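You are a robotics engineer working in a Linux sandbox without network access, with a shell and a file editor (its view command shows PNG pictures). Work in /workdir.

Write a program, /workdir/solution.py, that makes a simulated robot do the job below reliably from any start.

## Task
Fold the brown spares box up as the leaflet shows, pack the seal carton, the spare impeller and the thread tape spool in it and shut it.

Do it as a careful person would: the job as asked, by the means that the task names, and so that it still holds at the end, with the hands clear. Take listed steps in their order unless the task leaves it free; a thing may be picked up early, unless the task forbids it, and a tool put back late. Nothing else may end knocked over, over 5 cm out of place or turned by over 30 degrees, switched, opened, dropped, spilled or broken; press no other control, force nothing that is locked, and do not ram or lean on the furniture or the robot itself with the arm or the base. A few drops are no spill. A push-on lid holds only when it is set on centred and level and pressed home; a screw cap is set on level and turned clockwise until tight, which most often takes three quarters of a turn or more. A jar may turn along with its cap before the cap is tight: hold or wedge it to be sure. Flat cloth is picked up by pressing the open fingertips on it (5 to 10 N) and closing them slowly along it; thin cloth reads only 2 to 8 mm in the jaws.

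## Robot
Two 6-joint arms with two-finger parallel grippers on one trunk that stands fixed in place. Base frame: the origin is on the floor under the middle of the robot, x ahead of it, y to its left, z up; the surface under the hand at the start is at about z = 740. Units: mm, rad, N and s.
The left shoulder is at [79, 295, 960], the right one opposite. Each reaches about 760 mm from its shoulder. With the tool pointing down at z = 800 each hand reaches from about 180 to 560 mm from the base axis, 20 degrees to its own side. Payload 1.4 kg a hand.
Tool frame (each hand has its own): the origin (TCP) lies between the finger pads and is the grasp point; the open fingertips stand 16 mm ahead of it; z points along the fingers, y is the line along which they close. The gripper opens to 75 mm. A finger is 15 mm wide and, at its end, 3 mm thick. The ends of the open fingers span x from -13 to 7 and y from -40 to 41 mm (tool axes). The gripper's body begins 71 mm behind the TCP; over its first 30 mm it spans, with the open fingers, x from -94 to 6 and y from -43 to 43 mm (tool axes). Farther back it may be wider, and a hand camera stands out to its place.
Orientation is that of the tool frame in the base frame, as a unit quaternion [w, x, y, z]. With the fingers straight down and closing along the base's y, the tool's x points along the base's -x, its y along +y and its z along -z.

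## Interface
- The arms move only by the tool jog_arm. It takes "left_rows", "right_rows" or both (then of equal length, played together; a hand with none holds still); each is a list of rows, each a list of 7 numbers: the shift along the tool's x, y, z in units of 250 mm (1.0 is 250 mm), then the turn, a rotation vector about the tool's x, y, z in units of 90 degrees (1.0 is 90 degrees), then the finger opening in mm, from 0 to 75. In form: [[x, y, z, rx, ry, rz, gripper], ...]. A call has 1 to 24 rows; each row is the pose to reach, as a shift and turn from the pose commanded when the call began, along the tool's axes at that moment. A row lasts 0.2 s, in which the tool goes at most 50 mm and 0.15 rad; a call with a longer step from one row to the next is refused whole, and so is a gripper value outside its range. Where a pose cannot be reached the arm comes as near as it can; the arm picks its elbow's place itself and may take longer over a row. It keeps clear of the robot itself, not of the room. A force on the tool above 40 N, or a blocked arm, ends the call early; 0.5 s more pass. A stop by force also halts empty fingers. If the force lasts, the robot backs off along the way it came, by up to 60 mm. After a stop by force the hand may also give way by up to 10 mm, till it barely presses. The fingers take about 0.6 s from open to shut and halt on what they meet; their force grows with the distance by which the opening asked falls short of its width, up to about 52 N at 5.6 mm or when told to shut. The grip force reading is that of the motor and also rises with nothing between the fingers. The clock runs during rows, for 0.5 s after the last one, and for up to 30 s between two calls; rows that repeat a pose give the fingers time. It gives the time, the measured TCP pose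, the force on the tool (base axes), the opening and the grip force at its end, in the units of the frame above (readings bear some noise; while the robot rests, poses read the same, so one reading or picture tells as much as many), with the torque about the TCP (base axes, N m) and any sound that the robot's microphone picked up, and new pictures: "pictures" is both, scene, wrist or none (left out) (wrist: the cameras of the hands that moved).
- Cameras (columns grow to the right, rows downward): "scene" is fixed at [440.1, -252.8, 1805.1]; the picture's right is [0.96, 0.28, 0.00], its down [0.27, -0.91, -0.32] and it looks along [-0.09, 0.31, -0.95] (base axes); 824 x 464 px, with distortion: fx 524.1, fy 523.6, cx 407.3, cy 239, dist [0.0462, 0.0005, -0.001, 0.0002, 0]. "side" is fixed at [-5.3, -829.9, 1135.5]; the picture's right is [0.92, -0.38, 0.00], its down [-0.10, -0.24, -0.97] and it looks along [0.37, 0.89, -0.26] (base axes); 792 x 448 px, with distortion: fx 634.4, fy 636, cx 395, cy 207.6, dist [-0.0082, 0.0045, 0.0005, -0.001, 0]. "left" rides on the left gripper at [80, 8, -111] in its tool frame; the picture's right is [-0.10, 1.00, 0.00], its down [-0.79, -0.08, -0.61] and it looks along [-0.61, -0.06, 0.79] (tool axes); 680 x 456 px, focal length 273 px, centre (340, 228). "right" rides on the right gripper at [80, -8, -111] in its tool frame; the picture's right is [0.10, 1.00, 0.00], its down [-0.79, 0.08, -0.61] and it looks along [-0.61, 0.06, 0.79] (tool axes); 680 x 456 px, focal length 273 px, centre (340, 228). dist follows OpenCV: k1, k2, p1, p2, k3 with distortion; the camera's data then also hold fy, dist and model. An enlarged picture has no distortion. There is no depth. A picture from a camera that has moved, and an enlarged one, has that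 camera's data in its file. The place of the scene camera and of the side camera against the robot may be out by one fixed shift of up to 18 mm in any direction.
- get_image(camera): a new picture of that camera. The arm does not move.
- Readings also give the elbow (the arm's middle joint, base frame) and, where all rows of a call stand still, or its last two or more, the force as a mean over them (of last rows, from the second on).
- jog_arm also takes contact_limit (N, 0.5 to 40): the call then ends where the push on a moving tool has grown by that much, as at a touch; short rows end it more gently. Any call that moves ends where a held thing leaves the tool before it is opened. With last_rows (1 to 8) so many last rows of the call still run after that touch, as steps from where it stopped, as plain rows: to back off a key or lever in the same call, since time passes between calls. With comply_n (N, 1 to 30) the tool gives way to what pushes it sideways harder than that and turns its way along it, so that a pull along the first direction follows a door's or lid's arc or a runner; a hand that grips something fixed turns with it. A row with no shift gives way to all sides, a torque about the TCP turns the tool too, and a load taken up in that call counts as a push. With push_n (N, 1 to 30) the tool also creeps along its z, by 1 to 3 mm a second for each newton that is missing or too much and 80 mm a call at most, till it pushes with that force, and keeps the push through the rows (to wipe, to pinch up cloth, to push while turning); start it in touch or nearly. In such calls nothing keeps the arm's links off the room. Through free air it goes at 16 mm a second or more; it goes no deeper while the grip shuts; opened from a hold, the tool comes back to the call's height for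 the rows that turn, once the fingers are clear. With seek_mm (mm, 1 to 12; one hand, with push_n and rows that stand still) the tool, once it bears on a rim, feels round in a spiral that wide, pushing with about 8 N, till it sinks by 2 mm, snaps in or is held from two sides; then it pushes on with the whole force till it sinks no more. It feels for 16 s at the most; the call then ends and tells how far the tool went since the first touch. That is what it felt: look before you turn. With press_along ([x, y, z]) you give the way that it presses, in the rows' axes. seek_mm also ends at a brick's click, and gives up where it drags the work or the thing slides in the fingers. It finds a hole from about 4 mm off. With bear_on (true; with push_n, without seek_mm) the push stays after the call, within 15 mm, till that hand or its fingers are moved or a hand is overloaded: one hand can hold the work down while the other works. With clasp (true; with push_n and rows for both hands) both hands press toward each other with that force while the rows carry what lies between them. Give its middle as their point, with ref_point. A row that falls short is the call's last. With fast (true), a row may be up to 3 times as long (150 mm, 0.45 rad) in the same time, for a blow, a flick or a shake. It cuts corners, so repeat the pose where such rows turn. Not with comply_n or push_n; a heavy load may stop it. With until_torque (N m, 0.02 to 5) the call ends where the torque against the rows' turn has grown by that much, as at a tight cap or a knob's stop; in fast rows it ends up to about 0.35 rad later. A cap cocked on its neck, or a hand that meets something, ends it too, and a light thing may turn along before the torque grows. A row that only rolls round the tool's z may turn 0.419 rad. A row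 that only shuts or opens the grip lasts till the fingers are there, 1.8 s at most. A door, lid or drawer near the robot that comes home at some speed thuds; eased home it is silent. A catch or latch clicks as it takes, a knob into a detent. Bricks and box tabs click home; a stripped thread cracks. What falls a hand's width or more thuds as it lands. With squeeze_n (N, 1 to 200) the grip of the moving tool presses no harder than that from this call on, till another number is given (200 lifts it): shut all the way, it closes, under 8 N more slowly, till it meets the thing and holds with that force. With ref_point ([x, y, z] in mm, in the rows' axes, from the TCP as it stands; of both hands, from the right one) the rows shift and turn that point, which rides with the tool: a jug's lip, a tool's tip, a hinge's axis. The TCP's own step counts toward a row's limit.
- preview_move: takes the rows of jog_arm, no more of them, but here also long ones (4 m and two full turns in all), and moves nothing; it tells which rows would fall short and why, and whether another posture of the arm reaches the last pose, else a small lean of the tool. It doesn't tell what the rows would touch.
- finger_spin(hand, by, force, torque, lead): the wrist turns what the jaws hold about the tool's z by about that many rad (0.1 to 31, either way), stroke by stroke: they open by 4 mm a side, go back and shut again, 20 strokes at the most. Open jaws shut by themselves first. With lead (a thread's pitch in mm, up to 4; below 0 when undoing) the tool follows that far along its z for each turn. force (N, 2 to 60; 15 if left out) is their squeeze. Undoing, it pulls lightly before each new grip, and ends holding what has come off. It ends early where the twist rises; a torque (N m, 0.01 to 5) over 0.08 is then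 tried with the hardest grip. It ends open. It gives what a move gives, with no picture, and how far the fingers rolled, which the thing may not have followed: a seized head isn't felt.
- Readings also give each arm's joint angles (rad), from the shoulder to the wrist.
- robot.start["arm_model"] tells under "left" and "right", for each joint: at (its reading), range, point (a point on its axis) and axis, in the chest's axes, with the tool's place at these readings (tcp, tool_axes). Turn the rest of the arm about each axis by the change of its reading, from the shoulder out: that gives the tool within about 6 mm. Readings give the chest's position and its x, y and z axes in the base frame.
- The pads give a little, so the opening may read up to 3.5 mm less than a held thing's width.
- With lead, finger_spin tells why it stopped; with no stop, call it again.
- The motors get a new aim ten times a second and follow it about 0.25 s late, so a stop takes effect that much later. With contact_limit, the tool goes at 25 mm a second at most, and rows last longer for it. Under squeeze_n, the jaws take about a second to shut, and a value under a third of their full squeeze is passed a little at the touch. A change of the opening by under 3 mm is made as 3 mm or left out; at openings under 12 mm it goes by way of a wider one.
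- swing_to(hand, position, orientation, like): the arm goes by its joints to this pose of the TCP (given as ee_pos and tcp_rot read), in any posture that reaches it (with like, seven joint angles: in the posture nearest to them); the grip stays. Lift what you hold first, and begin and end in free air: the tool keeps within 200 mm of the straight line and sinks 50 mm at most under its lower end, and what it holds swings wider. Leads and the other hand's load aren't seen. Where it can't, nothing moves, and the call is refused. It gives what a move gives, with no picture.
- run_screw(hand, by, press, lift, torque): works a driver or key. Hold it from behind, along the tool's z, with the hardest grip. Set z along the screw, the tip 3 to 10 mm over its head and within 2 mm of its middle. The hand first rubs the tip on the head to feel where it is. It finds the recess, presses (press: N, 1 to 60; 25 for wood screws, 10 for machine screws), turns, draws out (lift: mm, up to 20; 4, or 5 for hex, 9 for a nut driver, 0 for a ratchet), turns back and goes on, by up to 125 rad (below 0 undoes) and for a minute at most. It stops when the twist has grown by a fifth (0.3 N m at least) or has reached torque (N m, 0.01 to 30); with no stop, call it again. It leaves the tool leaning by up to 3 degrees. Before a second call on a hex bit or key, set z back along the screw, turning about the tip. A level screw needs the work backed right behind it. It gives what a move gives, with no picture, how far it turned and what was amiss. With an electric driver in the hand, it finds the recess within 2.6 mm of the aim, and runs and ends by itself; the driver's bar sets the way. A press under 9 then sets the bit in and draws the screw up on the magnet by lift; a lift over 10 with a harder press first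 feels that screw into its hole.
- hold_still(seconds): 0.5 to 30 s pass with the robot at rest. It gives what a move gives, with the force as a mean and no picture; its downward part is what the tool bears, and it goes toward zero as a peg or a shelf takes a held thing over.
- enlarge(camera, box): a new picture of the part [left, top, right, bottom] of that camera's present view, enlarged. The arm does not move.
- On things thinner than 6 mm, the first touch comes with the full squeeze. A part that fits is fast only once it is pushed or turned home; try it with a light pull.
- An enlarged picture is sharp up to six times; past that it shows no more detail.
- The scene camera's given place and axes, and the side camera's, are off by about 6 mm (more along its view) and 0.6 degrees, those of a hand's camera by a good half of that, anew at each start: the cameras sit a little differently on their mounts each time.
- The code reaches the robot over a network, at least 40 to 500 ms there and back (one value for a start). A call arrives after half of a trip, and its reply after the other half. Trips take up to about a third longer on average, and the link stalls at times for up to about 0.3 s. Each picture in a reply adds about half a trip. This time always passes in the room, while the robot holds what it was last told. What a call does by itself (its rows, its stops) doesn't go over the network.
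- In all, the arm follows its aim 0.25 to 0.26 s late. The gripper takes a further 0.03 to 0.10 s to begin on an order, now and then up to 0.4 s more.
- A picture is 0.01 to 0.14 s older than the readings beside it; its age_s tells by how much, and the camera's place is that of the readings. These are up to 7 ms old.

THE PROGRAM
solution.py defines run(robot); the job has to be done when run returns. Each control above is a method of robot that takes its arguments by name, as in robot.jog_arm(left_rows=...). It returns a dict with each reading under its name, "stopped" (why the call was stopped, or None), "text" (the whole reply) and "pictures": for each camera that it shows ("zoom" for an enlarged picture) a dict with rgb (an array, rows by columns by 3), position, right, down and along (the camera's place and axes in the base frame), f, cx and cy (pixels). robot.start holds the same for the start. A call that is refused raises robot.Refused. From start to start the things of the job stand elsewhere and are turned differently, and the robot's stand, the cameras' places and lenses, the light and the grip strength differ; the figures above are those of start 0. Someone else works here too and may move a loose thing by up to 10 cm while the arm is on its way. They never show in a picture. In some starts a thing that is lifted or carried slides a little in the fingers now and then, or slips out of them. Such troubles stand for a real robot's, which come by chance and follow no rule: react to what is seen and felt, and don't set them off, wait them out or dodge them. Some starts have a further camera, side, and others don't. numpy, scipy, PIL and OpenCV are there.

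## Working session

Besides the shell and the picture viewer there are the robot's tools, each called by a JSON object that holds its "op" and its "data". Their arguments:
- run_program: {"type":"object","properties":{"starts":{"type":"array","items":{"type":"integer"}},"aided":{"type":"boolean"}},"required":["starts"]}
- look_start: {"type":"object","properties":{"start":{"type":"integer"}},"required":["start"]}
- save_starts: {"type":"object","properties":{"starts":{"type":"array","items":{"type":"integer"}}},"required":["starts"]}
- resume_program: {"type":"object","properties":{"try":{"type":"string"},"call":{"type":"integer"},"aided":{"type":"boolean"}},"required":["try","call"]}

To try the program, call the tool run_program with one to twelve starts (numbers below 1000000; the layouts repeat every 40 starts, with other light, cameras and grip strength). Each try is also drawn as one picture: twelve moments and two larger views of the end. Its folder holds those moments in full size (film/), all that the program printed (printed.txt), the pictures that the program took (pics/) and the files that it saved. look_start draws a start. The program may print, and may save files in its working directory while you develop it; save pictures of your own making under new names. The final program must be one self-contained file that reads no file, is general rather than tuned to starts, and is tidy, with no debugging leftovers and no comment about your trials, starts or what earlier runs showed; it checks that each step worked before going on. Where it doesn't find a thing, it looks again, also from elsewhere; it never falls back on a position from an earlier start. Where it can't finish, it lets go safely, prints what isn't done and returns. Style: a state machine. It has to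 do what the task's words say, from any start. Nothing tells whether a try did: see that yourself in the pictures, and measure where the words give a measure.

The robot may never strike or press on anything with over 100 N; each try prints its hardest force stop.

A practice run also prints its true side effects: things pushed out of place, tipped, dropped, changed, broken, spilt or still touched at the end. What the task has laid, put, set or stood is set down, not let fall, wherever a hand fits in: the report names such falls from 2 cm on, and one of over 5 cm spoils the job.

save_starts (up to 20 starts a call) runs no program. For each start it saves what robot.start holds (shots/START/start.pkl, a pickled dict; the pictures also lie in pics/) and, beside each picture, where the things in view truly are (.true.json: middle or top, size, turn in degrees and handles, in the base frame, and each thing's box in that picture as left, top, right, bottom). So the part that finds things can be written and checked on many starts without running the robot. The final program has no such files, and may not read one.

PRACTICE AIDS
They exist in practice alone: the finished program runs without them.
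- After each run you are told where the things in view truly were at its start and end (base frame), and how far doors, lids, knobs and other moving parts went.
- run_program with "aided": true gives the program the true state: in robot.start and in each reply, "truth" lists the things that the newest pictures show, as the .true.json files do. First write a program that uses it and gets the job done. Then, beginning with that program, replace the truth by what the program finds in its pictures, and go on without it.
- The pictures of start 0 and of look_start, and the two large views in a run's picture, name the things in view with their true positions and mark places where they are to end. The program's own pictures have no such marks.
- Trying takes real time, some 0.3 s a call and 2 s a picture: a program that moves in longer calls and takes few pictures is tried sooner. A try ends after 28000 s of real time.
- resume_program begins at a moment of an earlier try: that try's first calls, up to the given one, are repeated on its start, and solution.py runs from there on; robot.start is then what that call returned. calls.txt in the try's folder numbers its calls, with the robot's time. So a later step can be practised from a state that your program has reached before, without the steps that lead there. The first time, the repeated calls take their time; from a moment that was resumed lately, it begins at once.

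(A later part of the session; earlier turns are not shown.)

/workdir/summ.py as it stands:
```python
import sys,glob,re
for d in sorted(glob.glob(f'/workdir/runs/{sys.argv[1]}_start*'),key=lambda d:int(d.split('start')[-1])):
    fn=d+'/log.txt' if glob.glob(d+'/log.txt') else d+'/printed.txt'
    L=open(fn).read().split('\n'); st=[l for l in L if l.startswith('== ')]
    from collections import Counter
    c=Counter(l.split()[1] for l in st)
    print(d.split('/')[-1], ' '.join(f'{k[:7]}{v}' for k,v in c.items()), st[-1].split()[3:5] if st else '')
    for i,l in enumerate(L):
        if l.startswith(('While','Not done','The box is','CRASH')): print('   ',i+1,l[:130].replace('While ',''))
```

{"op": "run_program", "data": {"starts": [290,294,295,260,261,262,264,266,268,269,288,272], "aided": true}}

```text
start 290: the program ran to its end; ended at 2011 s after 908 calls; force stops 1, the hardest at 40 N; side effects: none; picture: runs/113_start290/film.png
truly, at the start (base frame, mm): brown spares box middle [392.0, -16.0, 741.0], turned 45.0 degrees; seal carton middle [253.0, -260.0, 752.0], turned 23.0 degrees; brown spares box inside top [391.0, -15.0, 743.0], turned 45.0 degrees; spare impeller middle [469.0, -253.0, 751.0], turned -74.0 degrees; thread tape spool middle [620.0, -203.0, 749.0], turned -129.0 degrees; brown spares box back wall middle [326.0, 50.0, 741.0], turned to -0.0 degrees (shut 90.0, open 0.0); brown spares box left back ear middle [246.0, -31.0, 741.0], turned to 0.0 degrees (shut 90.0, open 0.0); brown spares box lid middle [263.0, 113.0, 741.0], turned to -0.0 degrees (shut 90.0, open 0.0); brown spares box left lid wing middle [188.0, 43.0, 741.0], turned to 0.0 degrees (shut 90.0, open 0.0); brown spares box left side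 middle [311.0, -97.0, 741.0], turned to -0.0 degrees (shut 90.0, open 0.0); brown spares box lid flap middle [203.0, 173.0, 741.0], turned to 0.0 degrees (shut 90.0, open 0.0); brown spares box right back ear middle [407.0, 130.0, 741.0], turned to 0.0 degrees (shut 90.0, open 0.0); brown spares box right lid wing middle [333.0, 188.0, 741.0], turned to 0.0 degrees (shut 90.0, open 0.0); brown spares box right side middle [473.0, 64.0, 741.0], turned to -0.0 degrees (shut 90.0, open 0.0); brown spares box left front ear middle [377.0, -162.0, 741.0], turned to -0.0 degrees (shut 90.0, open 0.0); brown spares box front wall middle [459.0, -83.0, 741.0], turned to -0.0 degrees (shut 90.0, open 0.0)
truly, at the end (base frame, mm): brown spares box back wall middle [397.0, 99.0, 769.0], turned to 87.8 degrees (shut 90.0, open 0.0); brown spares box left lid wing middle [303.0, 54.0, 773.0], turned to 88.2 degrees (shut 90.0, open 0.0)
truly, parts that move: brown spares box back wall turns from 90 (shut) to 0 (open) degrees: -0 at the start, -3.2 to 90.4 on the way, 87.8 at the end; brown spares box left back ear turns from 90 (shut) to 0 (open) degrees: 0 at the start, -20.5 to 147.7 on the way, 89.5 at the end; brown spares box lid turns from 90 (shut) to 0 (open) degrees: -0 at the start, -3.3 to 94.8 on the way, 94.8 at the end; brown spares box left lid wing turns from 90 (shut) to 0 (open) degrees: 0 at the start, 0 to 148 on the way, 88.2 at the end; brown spares box left side turns from 90 (shut) to 0 (open) degrees: -0 at the start, -0 to 145.2 on the way, 89.7 at the end; brown spares box lid flap turns from 90 (shut) to 0 (open) degrees: 0 at the start, 0 to 121.3 on the way, 85 at the end; brown spares box right back ear turns from 90 (shut) to 0 (open) degrees: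 0 at the start, -27.4 to 148 on the way, 89.5 at the end; brown spares box right lid wing turns from 90 (shut) to 0 (open) degrees: 0 at the start, 0 to 151 on the way, 88.9 at the end
While rolling the front wall over the ears: a move was stopped: stopped in row 6 (right hand): the force on th
The box is folded, packed and shut.

start 294: the program ran to its end; ended at 1561 s after 797 calls; force stops 0; side effects: none; picture: runs/113_start294/film.png
truly, at the start (base frame, mm): brown spares box middle [440.0, 138.0, 741.0], turned -22.0 degrees; seal carton middle [588.0, -73.0, 752.0], turned -12.0 degrees; brown spares box inside top [440.0, 140.0, 743.0], turned -22.0 degrees; spare impeller middle [418.0, -308.0, 751.0], turned 178.0 degrees; thread tape spool middle [494.0, -140.0, 749.0], turned 44.0 degrees; brown spares box left front ear middle [300.0, 94.0, 741.0], turned to -0.0 degrees (shut 90.0, open 0.0); brown spares box left side middle [333.0, 180.0, 741.0], turned to -0.0 degrees (shut 90.0, open 0.0); brown spares box front wall middle [405.0, 50.0, 741.0], turned to -0.0 degrees (shut 90.0, open 0.0); brown spares box wall top middle [394.0, 22.0, 741.0], turned to -0.0 degrees (shut 90.0, open 0.0); brown spares box inner wall middle [382.0, -7.0, 741.0], turned to -0.0 degrees (shut 90.0, open 0.0); brown spares box left back ear middle [367.0, 266.0, 741.0], turned to 0.0 degrees (shut 90.0, open 0.0); brown spares box back wall middle [474.0, 226.0, 741.0], turned to -0.0 degrees (shut 90.0, open 0.0); brown spares box right front ear middle [512.0, 10.0, 741.0], turned to -0.0 degrees (shut 90.0, open 0.0); brown spares box right side middle [546.0, 96.0, 741.0], turned to -0.0 degrees (shut 90.0, open 0.0); brown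 spares box left lid wing middle [413.0, 349.0, 741.0], turned to 0.0 degrees (shut 90.0, open 0.0); brown spares box right back ear middle [580.0, 182.0, 741.0], turned to 0.0 degrees (shut 90.0, open 0.0)
truly, at the end (base frame, mm): brown spares box middle [402.0, 10.0, 741.0], turned -169.0 degrees; seal carton middle [457.0, 32.0, 755.0], turned -81.0 degrees; brown spares box inside top [402.0, 9.0, 743.0], turned -169.0 degrees; spare impeller middle [415.0, -16.0, 754.0], turned 11.0 degrees; thread tape spool middle [352.0, 7.0, 752.0], turned 20.0 degrees; brown spares box wall top middle [390.0, 73.0, 797.0], turned to 81.7 degrees (shut 90.0, open 0.0); brown spares box front wall middle [390.0, 76.0, 769.0], turned to 89.5 degrees (shut 90.0, open 0.0); brown spares box inner wall middle [391.0, 69.0, 770.0], turned to 97.5 degrees (shut 90.0, open 0.0); brown spares box lid flap middle [392.0, 64.0, 769.0], turned to 85.4 degrees (shut 90.0, open 0.0)
truly, parts that move: brown spares box left front ear turns from 90 (shut) to 0 (open) degrees: -0 at the start, -24.5 to 149.2 on the way, 89.6 at the end; brown spares box left side turns from 90 (shut) to 0 (open) degrees: -0 at the start, -0 to 146.8 on the way, 89.7 at the end; brown spares box front wall turns from 90 (shut) to 0 (open) degrees: -0 at the start, -1 to 90.4 on the way, 89.5 at the end; brown spares box wall top turns from 90 (shut) to 0 (open) degrees: -0 at the start, -1.2 to 97.8 on the way, 81.7 at the end; brown spares box inner wall turns from 90 (shut) to 0 (open) degrees: -0 at the start, -0.5 to 100.8 on the way, 97.5 at the end; brown spares box left back ear turns from 90 (shut) to 0 (open) degrees: 0 at the start, -24.8 to 147.8 on the way, 90 at the end; brown spares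 box back wall turns from 90 (shut) to 0 (open) degrees: -0 at the start, -2.3 to 90.4 on the way, 87.8 at the end; brown spares box right front ear turns from 90 (shut) to 0 (open) degrees: -0 at the start, -29.8 to 147 on the way, 89.6 at the end
The box is folded, packed and shut.

start 295: the program ran to its end; ended at 1495 s after 798 calls; force stops 0; side effects: none; picture: runs/113_start295/film.png
truly, at the start (base frame, mm): brown spares box middle [422.0, 42.0, 741.0], turned 34.0 degrees; seal carton middle [326.0, -178.0, 752.0], turned -99.0 degrees; brown spares box inside top [421.0, 43.0, 743.0], turned 34.0 degrees; spare impeller middle [545.0, -195.0, 751.0], turned -108.0 degrees; thread tape spool middle [392.0, -341.0, 749.0], turned 55.0 degrees; brown spares box left back ear middle [276.0, 56.0, 741.0], turned to 0.0 degrees (shut 90.0, open 0.0); brown spares box back wall middle [370.0, 120.0, 741.0], turned to -0.0 degrees (shut 90.0, open 0.0); brown spares box left side middle [327.0, -21.0, 741.0], turned to -0.0 degrees (shut 90.0, open 0.0); brown spares box left lid wing middle [234.0, 140.0, 741.0], turned to 0.0 degrees (shut 90.0, open 0.0); brown spares box lid middle [321.0, 194.0, 741.0], turned to -0.0 degrees (shut 90.0, open 0.0); brown spares box left front ear middle [378.0, -99.0, 741.0], turned to -0.0 degrees (shut 90.0, open 0.0); brown spares box right back ear middle [466.0, 182.0, 741.0], turned to 0.0 degrees (shut 90.0, open 0.0); brown spares box front wall middle [474.0, -37.0, 741.0], turned to -0.0 degrees (shut 90.0, open 0.0); brown spares box right lid wing middle [405.0, 253.0, 741.0], turned to 0.0 degrees (shut 90.0, open 0.0); brown spares box lid flap middle [275.0, 265.0, 741.0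], turned to -0.0 degrees (shut 90.0, open 0.0); brown spares box right side middle [518.0, 105.0, 741.0], turned to -0.0 degrees (shut 90.0, open 0.0)
truly, at the end (base frame, mm): 
truly, parts that move: brown spares box left back ear turns from 90 (shut) to 0 (open) degrees: 0 at the start, -22.7 to 147.6 on the way, 89.5 at the end; brown spares box back wall turns from 90 (shut) to 0 (open) degrees: -0 at the start, -0.9 to 90.4 on the way, 87.8 at the end; brown spares box left side turns from 90 (shut) to 0 (open) degrees: -0 at the start, -0 to 146.1 on the way, 89.7 at the end; brown spares box left lid wing turns from 90 (shut) to 0 (open) degrees: 0 at the start, 0 to 146.6 on the way, 88.1 at the end; brown spares box lid turns from 90 (shut) to 0 (open) degrees: -0 at the start, -1.7 to 94 on the way, 94 at the end; brown spares box left front ear turns from 90 (shut) to 0 (open) degrees: -0 at the start, -22.5 to 147.4 on the way, 89.6 at the end; brown spares box right back ear turns from 90 (shut) to 0 (open) degrees: 0 at the start, -24.3 to 147.6 on the way, 90 at the end; brown spares box front wall turns from 90 (shut) to 0 (open) degrees: -0 at the start, -2.7 to 90.5 on the way, 89.6 at the end
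While packing the parts: the thread tape spool has been moved.
The box is folded, packed and shut.

start 260: the program ran to its end; ended at 1634 s after 805 calls; force stops 0; side effects: none; picture: runs/113_start260/film.png
truly, at the start (base frame, mm): brown spares box middle [404.0, 52.0, 741.0], turned -30.0 degrees; seal carton middle [444.0, -282.0, 752.0], turned -57.0 degrees; brown spares box inside top [404.0, 54.0, 743.0], turned -30.0 degrees; spare impeller middle [439.0, -189.0, 751.0], turned -46.0 degrees; thread tape spool middle [626.0, -231.0, 749.0], turned 117.0 degrees; brown spares box left side middle [305.0, 110.0, 741.0], turned to -0.0 degrees (shut 90.0, open 0.0); brown spares box left back ear middle [352.0, 190.0, 741.0], turned to 0.0 degrees (shut 90.0, open 0.0); brown spares box left front ear middle [258.0, 30.0, 741.0], turned to -0.0 degrees (shut 90.0, open 0.0); brown spares box back wall middle [451.0, 134.0, 741.0], turned to -0.0 degrees (shut 90.0, open 0.0); brown spares box front wall middle [356.0, -29.0, 741.0], turned to -0.0 degrees (shut 90.0, open 0.0); brown spares box wall top middle [340.0, -56.0, 741.0], turned to -0.0 degrees (shut 90.0, open 0.0); brown spares box left lid wing middle [410.0, 265.0, 741.0], turned to 0.0 degrees (shut 90.0, open 0.0); brown spares box inner wall middle [325.0, -82.0, 741.0], turned to -0.0 degrees (shut 90.0, open 0.0); brown spares box lid middle [497.0, 210.0, 741.0], turned to -0.0 degrees (shut 90.0, open 0.0); brown spares box right side middle [502.0, -6.0, 741.0], turned to -0.0 degrees (shut 90.0, open 0.0); brown spares box right back ear middle [549.0, 74.0, 741.0], turned to 0.0 degrees (shut 90.0, open 0.0)
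truly, at the end (base frame, mm): brown spares box left back ear middle [401.0, 99.0, 769.0], turned to 89.5 degrees (shut 90.0, open 0.0)
truly, parts that move: brown spares box left side turns from 90 (shut) to 0 (open) degrees: -0 at the start, -0 to 146.2 on the way, 89.7 at the end; brown spares box left back ear turns from 90 (shut) to 0 (open) degrees: 0 at the start, -23.1 to 147.4 on the way, 89.5 at the end; brown spares box left front ear turns from 90 (shut) to 0 (open) degrees: -0 at the start, -22.8 to 148.5 on the way, 89.6 at the end; brown spares box back wall turns from 90 (shut) to 0 (open) degrees: -0 at the start, -2 to 90.4 on the way, 87.8 at the end; brown spares box front wall turns from 90 (shut) to 0 (open) degrees: -0 at the start, -1 to 90.4 on the way, 89.6 at the end; brown spares box wall top turns from 90 (shut) to 0 (open) degrees: -0 at the start, -1.4 to 97.3 on the way, 79.7 at the end; brown spares box left lid wing turns from 90 (shut) to 0 (open) degrees: 0 at the start, 0 to 148.1 on the way, 88.2 at the end; brown spares box inner wall turns from 90 (shut) to 0 (open) degrees: -0 at the start, -0 to 109.5 on the way, 99.5 at the end
While standing the sides up: the box does not look as expected.
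The box is folded, packed and shut.

start 261: the program ran to its end; ended at 1535 s after 789 calls; force stops 0; side effects: none; picture: runs/113_start261/film.png
truly, at the start (base frame, mm): brown spares box middle [356.0, 90.0, 741.0], turned -17.0 degrees; seal carton middle [531.0, -127.0, 752.0], turned 56.0 degrees; brown spares box inside top [357.0, 91.0, 743.0], turned -17.0 degrees; spare impeller middle [320.0, -154.0, 751.0], turned -41.0 degrees; thread tape spool middle [411.0, -160.0, 749.0], turned -79.0 degrees; brown spares box left side middle [247.0, 122.0, 741.0], turned to -0.0 degrees (shut 90.0, open 0.0); brown spares box back wall middle [383.0, 180.0, 741.0], turned to -0.0 degrees (shut 90.0, open 0.0); brown spares box left back ear middle [274.0, 211.0, 741.0], turned to 0.0 degrees (shut 90.0, open 0.0); brown spares box front wall middle [329.0, -1.0, 741.0], turned to -0.0 degrees (shut 90.0, open 0.0); brown spares box left front ear middle [221.0, 33.0, 741.0], turned to -0.0 degrees (shut 90.0, open 0.0); brown spares box wall top middle [321.0, -30.0, 741.0], turned to -0.0 degrees (shut 90.0, open 0.0); brown spares box right side middle [466.0, 57.0, 741.0], turned to -0.0 degrees (shut 90.0, open 0.0); brown spares box lid middle [409.0, 265.0, 741.0], turned to -0.0 degrees (shut 90.0, open 0.0); brown spares box inner wall middle [312.0, -60.0, 741.0], turned to -0.0 degrees (shut 90.0, open 0.0); brown spares box left lid wing middle [312.0, 297.0, 741.0], turned to 0.0 degrees (shut 90.0, open 0.0); brown spares box right back ear middle [492.0, 146.0, 741.0], turned to 0.0 degrees (shut 90.0, open 0.0)
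truly, at the end (base frame, mm): brown spares box inside top [462.0, 197.0, 743.0], turned 14.0 degrees; brown spares box back wall middle [446.0, 261.0, 769.0], turned to 87.8 degrees (shut 90.0, open 0.0); brown spares box left lid wing middle [381.0, 180.0, 774.0], turned to 88.8 degrees (shut 90.0, open 0.0); brown spares box left side middle [378.0, 174.0, 769.0], turned to 89.7 degrees (shut 90.0, open 0.0); brown spares box lid middle [460.0, 202.0, 795.0], turned to 94.0 degrees (shut 90.0, open 0.0); brown spares box wall top middle [478.0, 134.0, 797.0], turned to 79.6 degrees (shut 90.0, open 0.0); brown spares box right side middle [546.0, 216.0, 769.0], turned to 89.6 degrees (shut 90.0, open 0.0); brown spares box lid flap middle [476.0, 142.0, 770.0], turned to 85.8 degrees (shut 90.0, open 0.0); brown spares box inner wall middle [477.0, 137.0, 771.0], turned to 99.6 degrees (shut 90.0, open 0.0); brown spares box front wall middle [479.0, 131.0, 769.0], turned to 89.6 degrees (shut 90.0, open 0.0)
truly, parts that move: brown spares box left side turns from 90 (shut) to 0 (open) degrees: -0 at the start, -0 to 146.8 on the way, 89.7 at the end; brown spares box back wall turns from 90 (shut) to 0 (open) degrees: -0 at the start, -0.9 to 90.4 on the way, 87.8 at the end; brown spares box left back ear turns from 90 (shut) to 0 (open) degrees: 0 at the start, -24.8 to 147.6 on the way, 89.5 at the end; brown spares box front wall turns from 90 (shut) to 0 (open) degrees: -0 at the start, -1.7 to 90.5 on the way, 89.6 at the end; brown spares box left front ear turns from 90 (shut) to 0 (open) degrees: -0 at the start, -24.5 to 147.9 on the way, 89.6 at the end; brown spares box wall top turns from 90 (shut) to 0 (open) degrees: -0 at the start, -1.4 to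 97.9 on the way, 79.6 at the end; brown spares box right side turns from 90 (shut) to 0 (open) degrees: -0 at the start, -0 to 148.7 on the way, 89.6 at the end; brown spares box lid turns from 90 (shut) to 0 (open) degrees: -0 at the start, -3.1 to 94 on the way, 94 at the end
While standing the sides up: the box does not look as expected.
The box is folded, packed and shut.

start 262: the program ran to its end; ended at 1454 s after 736 calls; force stops 0; side effects: none; picture: runs/113_start262/film.png
truly, at the start (base frame, mm): brown spares box middle [375.0, 21.0, 741.0], turned 53.0 degrees; seal carton middle [209.0, -237.0, 752.0], turned 107.0 degrees; brown spares box inside top [373.0, 22.0, 743.0], turned 53.0 degrees; spare impeller middle [352.0, -373.0, 751.0], turned -49.0 degrees; thread tape spool middle [541.0, -218.0, 749.0], turned 7.0 degrees; brown spares box back wall middle [299.0, 77.0, 741.0], turned to -0.0 degrees (shut 90.0, open 0.0); brown spares box left back ear middle [232.0, -16.0, 741.0], turned to 0.0 degrees (shut 90.0, open 0.0); brown spares box lid middle [228.0, 130.0, 741.0], turned to -0.0 degrees (shut 90.0, open 0.0); brown spares box left lid wing middle [164.0, 50.0, 741.0], turned to 0.0 degrees (shut 90.0, open 0.0); brown spares box left side middle [306.0, -71.0, 741.0], turned to -0.0 degrees (shut 90.0, open 0.0); brown spares box right back ear middle [368.0, 167.0, 741.0], turned to 0.0 degrees (shut 90.0, open 0.0); brown spares box right lid wing middle [286.0, 214.0, 741.0], turned to 0.0 degrees (shut 90.0, open 0.0); brown spares box lid flap middle [160.0, 180.0, 741.0], turned to 0.0 degrees (shut 90.0, open 0.0); brown spares box right side middle [443.0, 112.0, 741.0], turned to -0.0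 degrees (shut 90.0, open 0.0); brown spares box front wall middle [450.0, -36.0, 741.0], turned to -0.0 degrees (shut 90.0, open 0.0); brown spares box left front ear middle [381.0, -126.0, 741.0], turned to -0.0 degrees (shut 90.0, open 0.0)
truly, at the end (base frame, mm): brown spares box inside top [450.0, 253.0, 743.0], turned 23.0 degrees; brown spares box back wall middle [424.0, 313.0, 769.0], turned to 87.9 degrees (shut 90.0, open 0.0); brown spares box lid middle [448.0, 257.0, 793.0], turned to 95.1 degrees (shut 90.0, open 0.0); brown spares box left lid wing middle [373.0, 223.0, 773.0], turned to 88.4 degrees (shut 90.0, open 0.0); brown spares box left side middle [371.0, 216.0, 769.0], turned to 89.8 degrees (shut 90.0, open 0.0); brown spares box right side middle [530.0, 285.0, 769.0], turned to 89.8 degrees (shut 90.0, open 0.0); brown spares box wall top middle [476.0, 193.0, 797.0], turned to 79.9 degrees (shut 90.0, open 0.0); brown spares box lid flap middle [473.0, 200.0, 767.0], turned to 84.7 degrees (shut 90.0, open 0.0); brown spares box inner wall middle [475.0, 196.0, 771.0], turned to 99.2 degrees (shut 90.0, open 0.0); brown spares box front wall middle [477.0, 190.0, 769.0], turned to 89.6 degrees (shut 90.0, open 0.0)
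truly, parts that move: brown spares box back wall turns from 90 (shut) to 0 (open) degrees: -0 at the start, -2.3 to 90.4 on the way, 87.9 at the end; brown spares box left back ear turns from 90 (shut) to 0 (open) degrees: 0 at the start, -22.3 to 148.1 on the way, 89.5 at the end; brown spares box lid turns from 90 (shut) to 0 (open) degrees: -0 at the start, -2.6 to 95.1 on the way, 95.1 at the end; brown spares box left lid wing turns from 90 (shut) to 0 (open) degrees: 0 at the start, 0 to 148.7 on the way, 88.4 at the end; brown spares box left side turns from 90 (shut) to 0 (open) degrees: -0 at the start, -0 to 145.9 on the way, 89.8 at the end; brown spares box right back ear turns from 90 (shut) to 0 (open) degrees: 0 at the start, -26.4 to 147.1 on the way, 89.5 at the end; brown spares box right lid wing turns from 90 (shut) to 0 (open) degrees: 0 at the start, 0 to 150.1 on the way, 88.7 at the end; brown spares box lid flap turns from 90 (shut) to 0 (open) degrees: 0 at the start, 0 to 119.9 on the way, 84.7 at the end
The box is folded, packed and shut.

start 264: the program ran to its end; ended at 1809 s after 784 calls; force stops 0; side effects: none; picture: runs/113_start264/film.png
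truly, at the start (base frame, mm): brown spares box middle [374.0, 235.0, 741.0], turned -156.0 degrees; seal carton middle [261.0, 5.0, 752.0], turned 48.0 degrees; brown spares box inside top [374.0, 233.0, 743.0], turned -156.0 degrees; spare impeller middle [258.0, -147.0, 751.0], turned -9.0 degrees; thread tape spool middle [493.0, -109.0, 749.0], turned 67.0 degrees; brown spares box right side middle [269.0, 189.0, 741.0], turned to -0.0 degrees (shut 90.0, open 0.0); brown spares box right back ear middle [306.0, 104.0, 741.0], turned to 0.0 degrees (shut 90.0, open 0.0); brown spares box right front ear middle [232.0, 274.0, 741.0], turned to -0.0 degrees (shut 90.0, open 0.0); brown spares box right lid wing middle [354.0, 23.0, 741.0], turned to 0.0 degrees (shut 90.0, open 0.0); brown spares box back wall middle [411.0, 148.0, 741.0], turned to -0.0 degrees (shut 90.0, open 0.0); brown spares box front wall middle [336.0, 321.0, 741.0], turned to -0.0 degrees (shut 90.0, open 0.0); brown spares box wall top middle [324.0, 349.0, 741.0], turned to -0.0 degrees (shut 90.0, open 0.0); brown spares box lid middle [447.0, 67.0, 741.0], turned to -0.0 degrees (shut 90.0, open 0.0); brown spares box inner wall middle [311.0, 377.0, 741.0], turned to -0.0 degrees (shut 90.0, open 0.0); brown spares box lid flap middle [481.0, -10.0, 741.0], turned to -0.0 degrees (shut 90.0, open 0.0); brown spares box left side middle [478.0, 280.0, 741.0], turned to -0.0 degrees (shut 90.0, open 0.0)
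truly, at the end (base frame, mm): brown spares box middle [405.0, 24.0, 741.0], turned -15.0 degrees
truly, parts that move: brown spares box right side turns from 90 (shut) to 0 (open) degrees: -0 at the start, -0 to 146.4 on the way, 89.8 at the end; brown spares box right back ear turns from 90 (shut) to 0 (open) degrees: 0 at the start, -23.6 to 148.1 on the way, 90 at the end; brown spares box right front ear turns from 90 (shut) to 0 (open) degrees: -0 at the start, -23.4 to 147.8 on the way, 89.6 at the end; brown spares box right lid wing turns from 90 (shut) to 0 (open) degrees: 0 at the start, 0 to 149.4 on the way, 88.5 at the end; brown spares box back wall turns from 90 (shut) to 0 (open) degrees: -0 at the start, -1.1 to 90.4 on the way, 87.9 at the end; brown spares box front wall turns from 90 (shut) to 0 (open) degrees: -0 at the start, -1.7 to 90.5 on the way, 89.5 at the end; brown spares box wall top turns from 90 (shut) to 0 (open) degrees: -0 at the start, -1.1 to 97.5 on the way, 82 at the end; brown spares box lid turns from 90 (shut) to 0 (open) degrees: -0 at the start, -1.9 to 95.2 on the way, 95.2 at the end
The box is folded, packed and shut.

start 266: the program ran to its end; ended at 1715 s after 885 calls; force stops 1, the hardest at 40 N; side effects: none; picture: runs/113_start266/film.png
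truly, at the start (base frame, mm): brown spares box middle [429.0, 34.0, 741.0], turned 32.0 degrees; seal carton middle [426.0, -248.0, 752.0], turned -145.0 degrees; brown spares box inside top [428.0, 35.0, 743.0], turned 32.0 degrees; spare impeller middle [584.0, -271.0, 751.0], turned -156.0 degrees; thread tape spool middle [306.0, -141.0, 749.0], turned 119.0 degrees; brown spares box left back ear middle [283.0, 52.0, 741.0], turned to 0.0 degrees (shut 90.0, open 0.0); brown spares box left lid wing middle [244.0, 138.0, 741.0], turned to 0.0 degrees (shut 90.0, open 0.0); brown spares box back wall middle [379.0, 114.0, 741.0], turned to -0.0 degrees (shut 90.0, open 0.0); brown spares box left side middle [332.0, -27.0, 741.0], turned to -0.0 degrees (shut 90.0, open 0.0); brown spares box lid middle [332.0, 189.0, 741.0], turned to -0.0 degrees (shut 90.0, open 0.0); brown spares box left front ear middle [381.0, -105.0, 741.0], turned to -0.0 degrees (shut 90.0, open 0.0); brown spares box lid flap middle [288.0, 261.0, 741.0], turned to -0.0 degrees (shut 90.0, open 0.0); brown spares box right lid wing middle [418.0, 246.0, 741.0], turned to 0.0 degrees (shut 90.0, open 0.0); brown spares box right back ear middle [477.0, 172.0, 741.0], turned to 0.0 degrees (shut 90.0, open 0.0); brown spares box front wall middle [478.0, -47.0, 741.0], turned to -0.0 degrees (shut 90.0, open 0.0); brown spares box right side middle [526.0, 94.0, 741.0], turned to -0.0 degrees (shut 90.0, open 0.0)
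truly, at the end (base frame, mm): brown spares box back wall middle [422.0, 88.0, 769.0], turned to 87.8 degrees (shut 90.0, open 0.0)
truly, parts that move: brown spares box left back ear turns from 90 (shut) to 0 (open) degrees: 0 at the start, -22.8 to 147.8 on the way, 89.5 at the end; brown spares box left lid wing turns from 90 (shut) to 0 (open) degrees: 0 at the start, 0 to 147.8 on the way, 88.2 at the end; brown spares box back wall turns from 90 (shut) to 0 (open) degrees: -0 at the start, -2.1 to 90.4 on the way, 87.8 at the end; brown spares box left side turns from 90 (shut) to 0 (open) degrees: -0 at the start, -0 to 146.1 on the way, 89.7 at the end; brown spares box lid turns from 90 (shut) to 0 (open) degrees: -0 at the start, -1.5 to 94.4 on the way, 94.4 at the end; brown spares box left front ear turns from 90 (shut) to 0 (open) degrees: -0 at the start, -22.5 to 147.5 on the way, 89.6 at the end; brown spares box lid flap turns from 90 (shut) to 0 (open) degrees: -0 at the start, -0 to 121.4 on the way, 85.4 at the end; brown spares box right lid wing turns from 90 (shut) to 0 (open) degrees: 0 at the start, 0 to 149.1 on the way, 88.8 at the end
While rolling the front wall over the ears: a move was stopped: stopped in row 3 (left hand): the force on the
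The box is folded, packed and shut.

start 268: the program ran to its end; ended at 1801 s after 801 calls; force stops 0; side effects: none; picture: runs/113_start268/film.png
truly, at the start (base frame, mm): brown spares box middle [459.0, 97.0, 741.0], turned -169.0 degrees; seal carton middle [373.0, -238.0, 752.0], turned -49.0 degrees; brown spares box inside top [460.0, 96.0, 743.0], turned -169.0 degrees; spare impeller middle [699.0, -93.0, 751.0], turned 86.0 degrees; thread tape spool middle [667.0, -221.0, 749.0], turned -90.0 degrees; brown spares box right side middle [347.0, 76.0, 741.0], turned to -0.0 degrees (shut 90.0, open 0.0); brown spares box right lid wing middle [393.0, -104.0, 741.0], turned to 0.0 degrees (shut 90.0, open 0.0); brown spares box right front ear middle [330.0, 167.0, 741.0], turned to -0.0 degrees (shut 90.0, open 0.0); brown spares box right back ear middle [365.0, -15.0, 741.0], turned to 0.0 degrees (shut 90.0, open 0.0); brown spares box lid flap middle [509.0, -166.0, 741.0], turned to -0.0 degrees (shut 90.0, open 0.0); brown spares box lid middle [493.0, -83.0, 741.0], turned to -0.0 degrees (shut 90.0, open 0.0); brown spares box front wall middle [442.0, 190.0, 741.0], turned to -0.0 degrees (shut 90.0, open 0.0); brown spares box back wall middle [477.0, 5.0, 741.0], turned to -0.0 degrees (shut 90.0, open 0.0); brown spares box wall top middle [436.0, 220.0, 741.0], turned to -0.0 degrees (shut 90.0, open 0.0); brown spares box inner wall middle [431.0, 250.0, 741.0], turned to -0.0 degrees (shut 90.0, open 0.0); brown spares box left lid wing middle [595.0, -67.0, 741.0], turned to 0.0 degrees (shut 90.0, open 0.0)
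truly, at the end (base frame, mm): brown spares box middle [397.0, -26.0, 741.0], turned -11.0 degrees; brown spares box wall top middle [386.0, -88.0, 797.0], turned to 80.7 degrees (shut 90.0, open 0.0); brown spares box front wall middle [385.0, -92.0, 769.0], turned to 89.6 degrees (shut 90.0, open 0.0)
truly, parts that move: brown spares box right side turns from 90 (shut) to 0 (open) degrees: -0 at the start, -0 to 146.6 on the way, 89.5 at the end; brown spares box right lid wing turns from 90 (shut) to 0 (open) degrees: 0 at the start, 0 to 149.7 on the way, 89.2 at the end; brown spares box right front ear turns from 90 (shut) to 0 (open) degrees: -0 at the start, -23.9 to 147.7 on the way, 89.6 at the end; brown spares box right back ear turns from 90 (shut) to 0 (open) degrees: 0 at the start, -24.2 to 147.6 on the way, 90 at the end; brown spares box lid flap turns from 90 (shut) to 0 (open) degrees: -0 at the start, -0 to 120.9 on the way, 86.2 at the end; brown spares box lid turns from 90 (shut) to 0 (open) degrees: -0 at the start, -3.3 to 93.6 on the way, 93.6 at the end; brown spares box front wall turns from 90 (shut) to 0 (open) degrees: -0 at the start, -2.1 to 90.4 on the way, 89.6 at the end; brown spares box back wall turns from 90 (shut) to 0 (open) degrees: -0 at the start, -1.5 to 90.5 on the way, 87.8 at the end
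While packing the parts: the thread tape spool has slipped out of the fingers.
The box is folded, packed and shut.

start 269: the program ran to its end; ended at 1667 s after 891 calls; force stops 0; side effects: none; picture: runs/113_start269/film.png
truly, at the start (base frame, mm): brown spares box middle [522.0, 209.0, 741.0], turned -172.0 degrees; seal carton middle [505.0, -199.0, 752.0], turned -45.0 degrees; brown spares box inside top [522.0, 207.0, 743.0], turned -172.0 degrees; spare impeller middle [391.0, -98.0, 751.0], turned -19.0 degrees; thread tape spool middle [367.0, 20.0, 749.0], turned -147.0 degrees; brown spares box right side middle [409.0, 192.0, 741.0], turned to -0.0 degrees (shut 90.0, open 0.0); brown spares box right back ear middle [422.0, 101.0, 741.0], turned to 0.0 degrees (shut 90.0, open 0.0); brown spares box right front ear middle [396.0, 284.0, 741.0], turned to -0.0 degrees (shut 90.0, open 0.0); brown spares box right lid wing middle [447.0, 10.0, 741.0], turned to 0.0 degrees (shut 90.0, open 0.0); brown spares box back wall middle [535.0, 115.0, 741.0], turned to -0.0 degrees (shut 90.0, open 0.0); brown spares box front wall middle [508.0, 302.0, 741.0], turned to -0.0 degrees (shut 90.0, open 0.0); brown spares box lid middle [548.0, 27.0, 741.0], turned to -0.0 degrees (shut 90.0, open 0.0); brown spares box lid flap middle [560.0, -56.0, 741.0], turned to -0.0 degrees (shut 90.0, open 0.0); brown spares box wall top middle [504.0, 332.0, 741.0], turned to -0.0 degrees (shut 90.0, open 0.0); brown spares box inner wall middle [499.0, 363.0, 741.0], turned to -0.0 degrees (shut 90.0, open 0.0); brown spares box left side middle [635.0, 225.0, 741.0], turned to -0.0 degrees (shut 90.0, open 0.0)
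truly, at the end (base frame, mm): brown spares box middle [404.0, 17.0, 741.0], turned -164.0 degrees; seal carton middle [451.0, 41.0, 755.0], turned 107.0 degrees; brown spares box inside top [405.0, 15.0, 743.0], turned -164.0 degrees; spare impeller middle [417.0, -12.0, 754.0], turned -105.0 degrees; thread tape spool middle [359.0, 11.0, 752.0], turned 7.0 degrees; brown spares box wall top middle [387.0, 78.0, 797.0], turned to 78.9 degrees (shut 90.0, open 0.0); brown spares box front wall middle [386.0, 81.0, 769.0], turned to 89.6 degrees (shut 90.0, open 0.0); brown spares box inner wall middle [388.0, 74.0, 771.0], turned to 100.2 degrees (shut 90.0, open 0.0); brown spares box lid flap middle [389.0, 70.0, 770.0], turned to 86.1 degrees (shut 90.0, open 0.0)
truly, parts that move: brown spares box right side turns from 90 (shut) to 0 (open) degrees: -0 at the start, -0 to 145.7 on the way, 89.7 at the end; brown spares box right back ear turns from 90 (shut) to 0 (open) degrees: 0 at the start, -21.9 to 147.3 on the way, 89.5 at the end; brown spares box right front ear turns from 90 (shut) to 0 (open) degrees: -0 at the start, -21.6 to 147.4 on the way, 89.6 at the end; brown spares box right lid wing turns from 90 (shut) to 0 (open) degrees: 0 at the start, 0 to 147.7 on the way, 88.2 at the end; brown spares box back wall turns from 90 (shut) to 0 (open) degrees: -0 at the start, -1 to 90.4 on the way, 87.8 at the end; brown spares box front wall turns from 90 (shut) to 0 (open) degrees: -0 at the start, -1.2 to 90.6 on the way, 89.6 at the end; brown spares box lid turns from 90 (shut) to 0 (open) degrees: -0 at the start, -4.4 to 93.8 on the way, 93.8 at the end; brown spares box lid flap turns from 90 (shut) to 0 (open) degrees: -0 at the start, -0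 to 122.5 on the way, 86.1 at the end
The box is folded, packed and shut.

start 288: the program ran to its end; ended at 1783 s after 782 calls; force stops 0; side effects: none; picture: runs/113_start288/film.png
truly, at the start (base frame, mm): brown spares box middle [289.0, 144.0, 741.0], turned -2.0 degrees; seal carton middle [404.0, -82.0, 752.0], turned -87.0 degrees; brown spares box inside top [289.0, 146.0, 743.0], turned -2.0 degrees; spare impeller middle [283.0, -108.0, 751.0], turned 29.0 degrees; thread tape spool middle [533.0, -60.0, 749.0], turned 134.0 degrees; brown spares box inner wall middle [283.0, -11.0, 741.0], turned to -0.0 degrees (shut 90.0, open 0.0); brown spares box wall top middle [284.0, 19.0, 741.0], turned to -0.0 degrees (shut 90.0, open 0.0); brown spares box front wall middle [285.0, 50.0, 741.0], turned to -0.0 degrees (shut 90.0, open 0.0); brown spares box back wall middle [293.0, 238.0, 741.0], turned to -0.0 degrees (shut 90.0, open 0.0); brown spares box right front ear middle [399.0, 47.0, 741.0], turned to -0.0 degrees (shut 90.0, open 0.0); brown spares box left side middle [175.0, 149.0, 741.0], turned to -0.0 degrees (shut 90.0, open 0.0); brown spares box left back ear middle [179.0, 241.0, 741.0], turned to 0.0 degrees (shut 90.0, open 0.0); brown spares box right side middle [403.0, 139.0, 741.0], turned to -0.0 degrees (shut 90.0, open 0.0); brown spares box right back ear middle [407.0, 232.0, 741.0], turned to 0.0 degrees (shut 90.0, open 0.0); brown spares box lid middle [297.0, 327.0, 741.0], turned to -0.0 degrees (shut 90.0, open 0.0); brown spares box left front ear middle [171.0, 56.0, 741.0], turned to -0.0 degrees (shut 90.0, open 0.0)
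truly, at the end (base frame, mm): leaflet middle [607.0, 264.0, 873.0], turned -83.0 degrees; brown spares box wall top middle [365.0, -97.0, 797.0], turned to 80.2 degrees (shut 90.0, open 0.0)
truly, parts that move: brown spares box inner wall turns from 90 (shut) to 0 (open) degrees: -0 at the start, -0.4 to 101.1 on the way, 99 at the end; brown spares box wall top turns from 90 (shut) to 0 (open) degrees: -0 at the start, -2.4 to 96.8 on the way, 80.2 at the end; brown spares box front wall turns from 90 (shut) to 0 (open) degrees: -0 at the start, -0.3 to 90.4 on the way, 89.6 at the end; brown spares box back wall turns from 90 (shut) to 0 (open) degrees: -0 at the start, -1 to 90.5 on the way, 87.9 at the end; brown spares box right front ear turns from 90 (shut) to 0 (open) degrees: -0 at the start, -30.8 to 147.6 on the way, 89.6 at the end; brown spares box left side turns from 90 (shut) to 0 (open) degrees: -0 at the start, -0 to 144.6 on the way, 89.8 at the end; brown spares box left back ear turns from 90 (shut) to 0 (open) degrees: 0 at the start, -19 to 147.6 on the way, 89.5 at the end; brown spares box right side turns from 90 (shut) to 0 (open) degrees: -0 at the start, -0 to 149.1 on the way, 88.8 at the end
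The box is folded, packed and shut.

start 272: the program ran to its end; ended at 1747 s after 831 calls; force stops 0; side effects: none; picture: runs/113_start272/film.png
truly, at the start (base frame, mm): brown spares box middle [368.0, 140.0, 741.0], turned -153.0 degrees; seal carton middle [254.0, -113.0, 752.0], turned 16.0 degrees; brown spares box inside top [369.0, 138.0, 743.0], turned -153.0 degrees; spare impeller middle [467.0, -233.0, 751.0], turned -27.0 degrees; thread tape spool middle [358.0, -181.0, 749.0], turned 152.0 degrees; brown spares box front wall middle [326.0, 224.0, 741.0], turned to -0.0 degrees (shut 90.0, open 0.0); brown spares box wall top middle [312.0, 251.0, 741.0], turned to -0.0 degrees (shut 90.0, open 0.0); brown spares box right side middle [267.0, 88.0, 741.0], turned to -0.0 degrees (shut 90.0, open 0.0); brown spares box left side middle [470.0, 191.0, 741.0], turned to -0.0 degrees (shut 90.0, open 0.0); brown spares box back wall middle [411.0, 56.0, 741.0], turned to -0.0 degrees (shut 90.0, open 0.0); brown spares box right lid wing middle [361.0, -73.0, 741.0], turned to 0.0 degrees (shut 90.0, open 0.0); brown spares box inner wall middle [298.0, 278.0, 741.0], turned to -0.0 degrees (shut 90.0, open 0.0); brown spares box right front ear middle [225.0, 171.0, 741.0], turned to -0.0 degrees (shut 90.0, open 0.0); brown spares box left front ear middle [428.0, 274.0, 741.0], turned to -0.0 degrees (shut 90.0, open 0.0); brown spares box right back ear middle [309.0, 5.0, 741.0], turned to 0.0 degrees (shut 90.0, open 0.0); brown spares box left back ear middle [512.0, 109.0, 741.0], turned to 0.0 degrees (shut 90.0, open 0.0)
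truly, at the end (base frame, mm): brown spares box back wall middle [385.0, 102.0, 769.0], turned to 87.8 degrees (shut 90.0, open 0.0); brown spares box left lid wing middle [292.0, 56.0, 774.0], turned to 88.2 degrees (shut 90.0, open 0.0)
truly, parts that move: brown spares box front wall turns from 90 (shut) to 0 (open) degrees: -0 at the start, -0.6 to 90.5 on the way, 89.6 at the end; brown spares box wall top turns from 90 (shut) to 0 (open) degrees: -0 at the start, -1.3 to 97.9 on the way, 79.9 at the end; brown spares box right side turns from 90 (shut) to 0 (open) degrees: -0 at the start, -0 to 145.8 on the way, 89.7 at the end; brown spares box left side turns from 90 (shut) to 0 (open) degrees: -0 at the start, -0 to 148 on the way, 89.7 at the end; brown spares box back wall turns from 90 (shut) to 0 (open) degrees: -0 at the start, -1.1 to 90.4 on the way, 87.8 at the end; brown spares box right lid wing turns from 90 (shut) to 0 (open) degrees: 0 at the start, 0 to 149.6 on the way, 88.7 at the end; brown spares box inner wall turns from 90 (shut) to 0 (open) degrees: -0 at the start, -0 to 109.7 on the way, 99.2 at the end; brown spares box right front ear turns from 90 (shut) to 0 (open) degrees: -0 at the start, -21.8 to 147.4 on the way, 89.6 at the end
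The box is folded, packed and shut.
```

```bash
cd /workdir && python summ.py 113 2>&1 | cut -c1-220 | head -80; cat ends.py; cat last.py
```

```text
113_start260 SURVEY1 SIDES5 RECOVER1 BACK_EA3 FRONT_E4 FRONT_W2 BACK_WA2 WINGS4 PACK4 SHUT2 ['803', 't=1625']
    5 standing the sides up: the box does not look as expected.
    177 The box is folded, packed and shut.
113_start261 SURVEY1 SIDES5 RECOVER1 BACK_EA3 FRONT_E4 FRONT_W2 BACK_WA2 WINGS4 PACK4 SHUT2 ['788', 't=1529']
    5 standing the sides up: the box does not look as expected.
    173 The box is folded, packed and shut.
113_start262 SURVEY1 SIDES3 BACK_EA3 FRONT_E4 FRONT_W2 BACK_WA2 WINGS4 PACK5 SHUT2 ['734', 't=1447']
    162 The box is folded, packed and shut.
113_start264 SURVEY1 SIDES4 BACK_EA3 FRONT_E4 FRONT_W2 BACK_WA2 WINGS4 PACK4 SHUT2 ['782', 't=1800']
    174 The box is folded, packed and shut.
113_start266 SURVEY1 SIDES4 BACK_EA3 FRONT_E4 FRONT_W3 RECOVER1 BACK_WA2 WINGS4 PACK5 SHUT2 ['883', 't=1708']
    87 rolling the front wall over the ears: a move was stopped: stopped in row 3 (left hand): the force on the tool passed its lim
    195 The box is folded, packed and shut.
113_start268 SURVEY1 SIDES4 BACK_EA3 FRONT_E4 FRONT_W2 BACK_WA2 WINGS4 PACK6 RECOVER1 SHUT2 ['799', 't=1791']
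    142 packing the parts: the thread tape spool has slipped out of the fingers.
    172 The box is folded, packed and shut.
113_start269 SURVEY1 SIDES4 BACK_EA3 FRONT_E4 FRONT_W2 BACK_WA2 WINGS4 PACK4 SHUT2 ['889', 't=1658']
    189 The box is folded, packed and shut.
113_start272 SURVEY1 SIDES3 BACK_EA3 FRONT_E4 FRONT_W2 BACK_WA2 WINGS4 PACK5 SHUT2 ['829', 't=1738']
    182 The box is folded, packed and shut.
113_start288 SURVEY1 SIDES4 BACK_EA3 FRONT_E4 FRONT_W2 BACK_WA2 WINGS4 PACK4 SHUT2 ['780', 't=1773']
    657 The box is folded, packed and shut.
113_start290 SURVEY1 SIDES3 BACK_EA3 FRONT_E4 FRONT_W6 RECOVER1 BACK_WA2 WINGS4 PACK4 SHUT2 ['906', 't=2002']
    74 rolling the front wall over the ears: a move was stopped: stopped in row 6 (right hand): the force on the tool passed its li
    197 The box is folded, packed and shut.
113_start294 SURVEY1 SIDES4 BACK_EA3 FRONT_E4 FRONT_W2 BACK_WA2 WINGS4 PACK5 SHUT2 ['795', 't=1553']
    178 The box is folded, packed and shut.
113_start295 SURVEY1 SIDES4 BACK_EA3 FRONT_E4 FRONT_W2 BACK_WA2 WINGS4 PACK5 RECOVER1 SHUT2 ['796', 't=1488']
    144 packing the parts: the thread tape spool has been moved.
    177 The box is folded, packed and shut.
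import sys,glob,cv2,numpy as np
ims=[]
for d in sorted(glob.glob(f'/workdir/runs/{sys.argv[1]}_start*'),key=lambda d:int(d.split('start')[-1])):
    im=cv2.imread(d+'/film.png'); h,w=im.shape[:2]
    im=im[int(h*float(sys.argv[2])) if len(sys.argv)>2 else 0:]
    im=cv2.resize(im,(780,int(780*im.shape[0]/im.shape[1])),interpolation=cv2.INTER_AREA); cv2.putText(im,d.split('_')[-1],(5,im.shape[0]-8),0,.7,(0,255,255),2); ims.append(im)
H=max(i.shape[0] for i in ims); ims=[np.vstack([i,np.zeros((H-i.shape[0],780,3),'u1')]) for i in ims]
ims+=[0*ims[0]]*(len(ims)%2)
cv2.imwrite('/workdir/m.png',np.vstack([np.hstack(ims[i:i+2]) for i in range(0,len(ims),2)]))
import sys,glob,cv2,numpy as np
ims=[]
for d in sorted(glob.glob(f'/workdir/runs/{sys.argv[1]}_start*'),key=lambda d:int(d.split('start')[-1])):
    fs=sorted((f for f in glob.glob(d+'/pics/*.png') if 'left' in f or 'right' in f),key=lambda f:int(f.split('/')[-1].split('_')[0]))
    im=cv2.imread(fs[-1])[:340,100:580]; im=cv2.resize(im,(400,283),interpolation=cv2.INTER_AREA)
    cv2.putText(im,d.split('_')[-1]+' '+fs[-1].split('/')[-1][:-4],(5,18),0,.55,(0,255,255),2); ims.append(im)
ims+=[0*ims[0]]*(-len(ims)%4)
cv2.imwrite('/workdir/m.png',np.vstack([np.hstack(ims[i:i+4]) for i in range(0,len(ims),4)]))
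```

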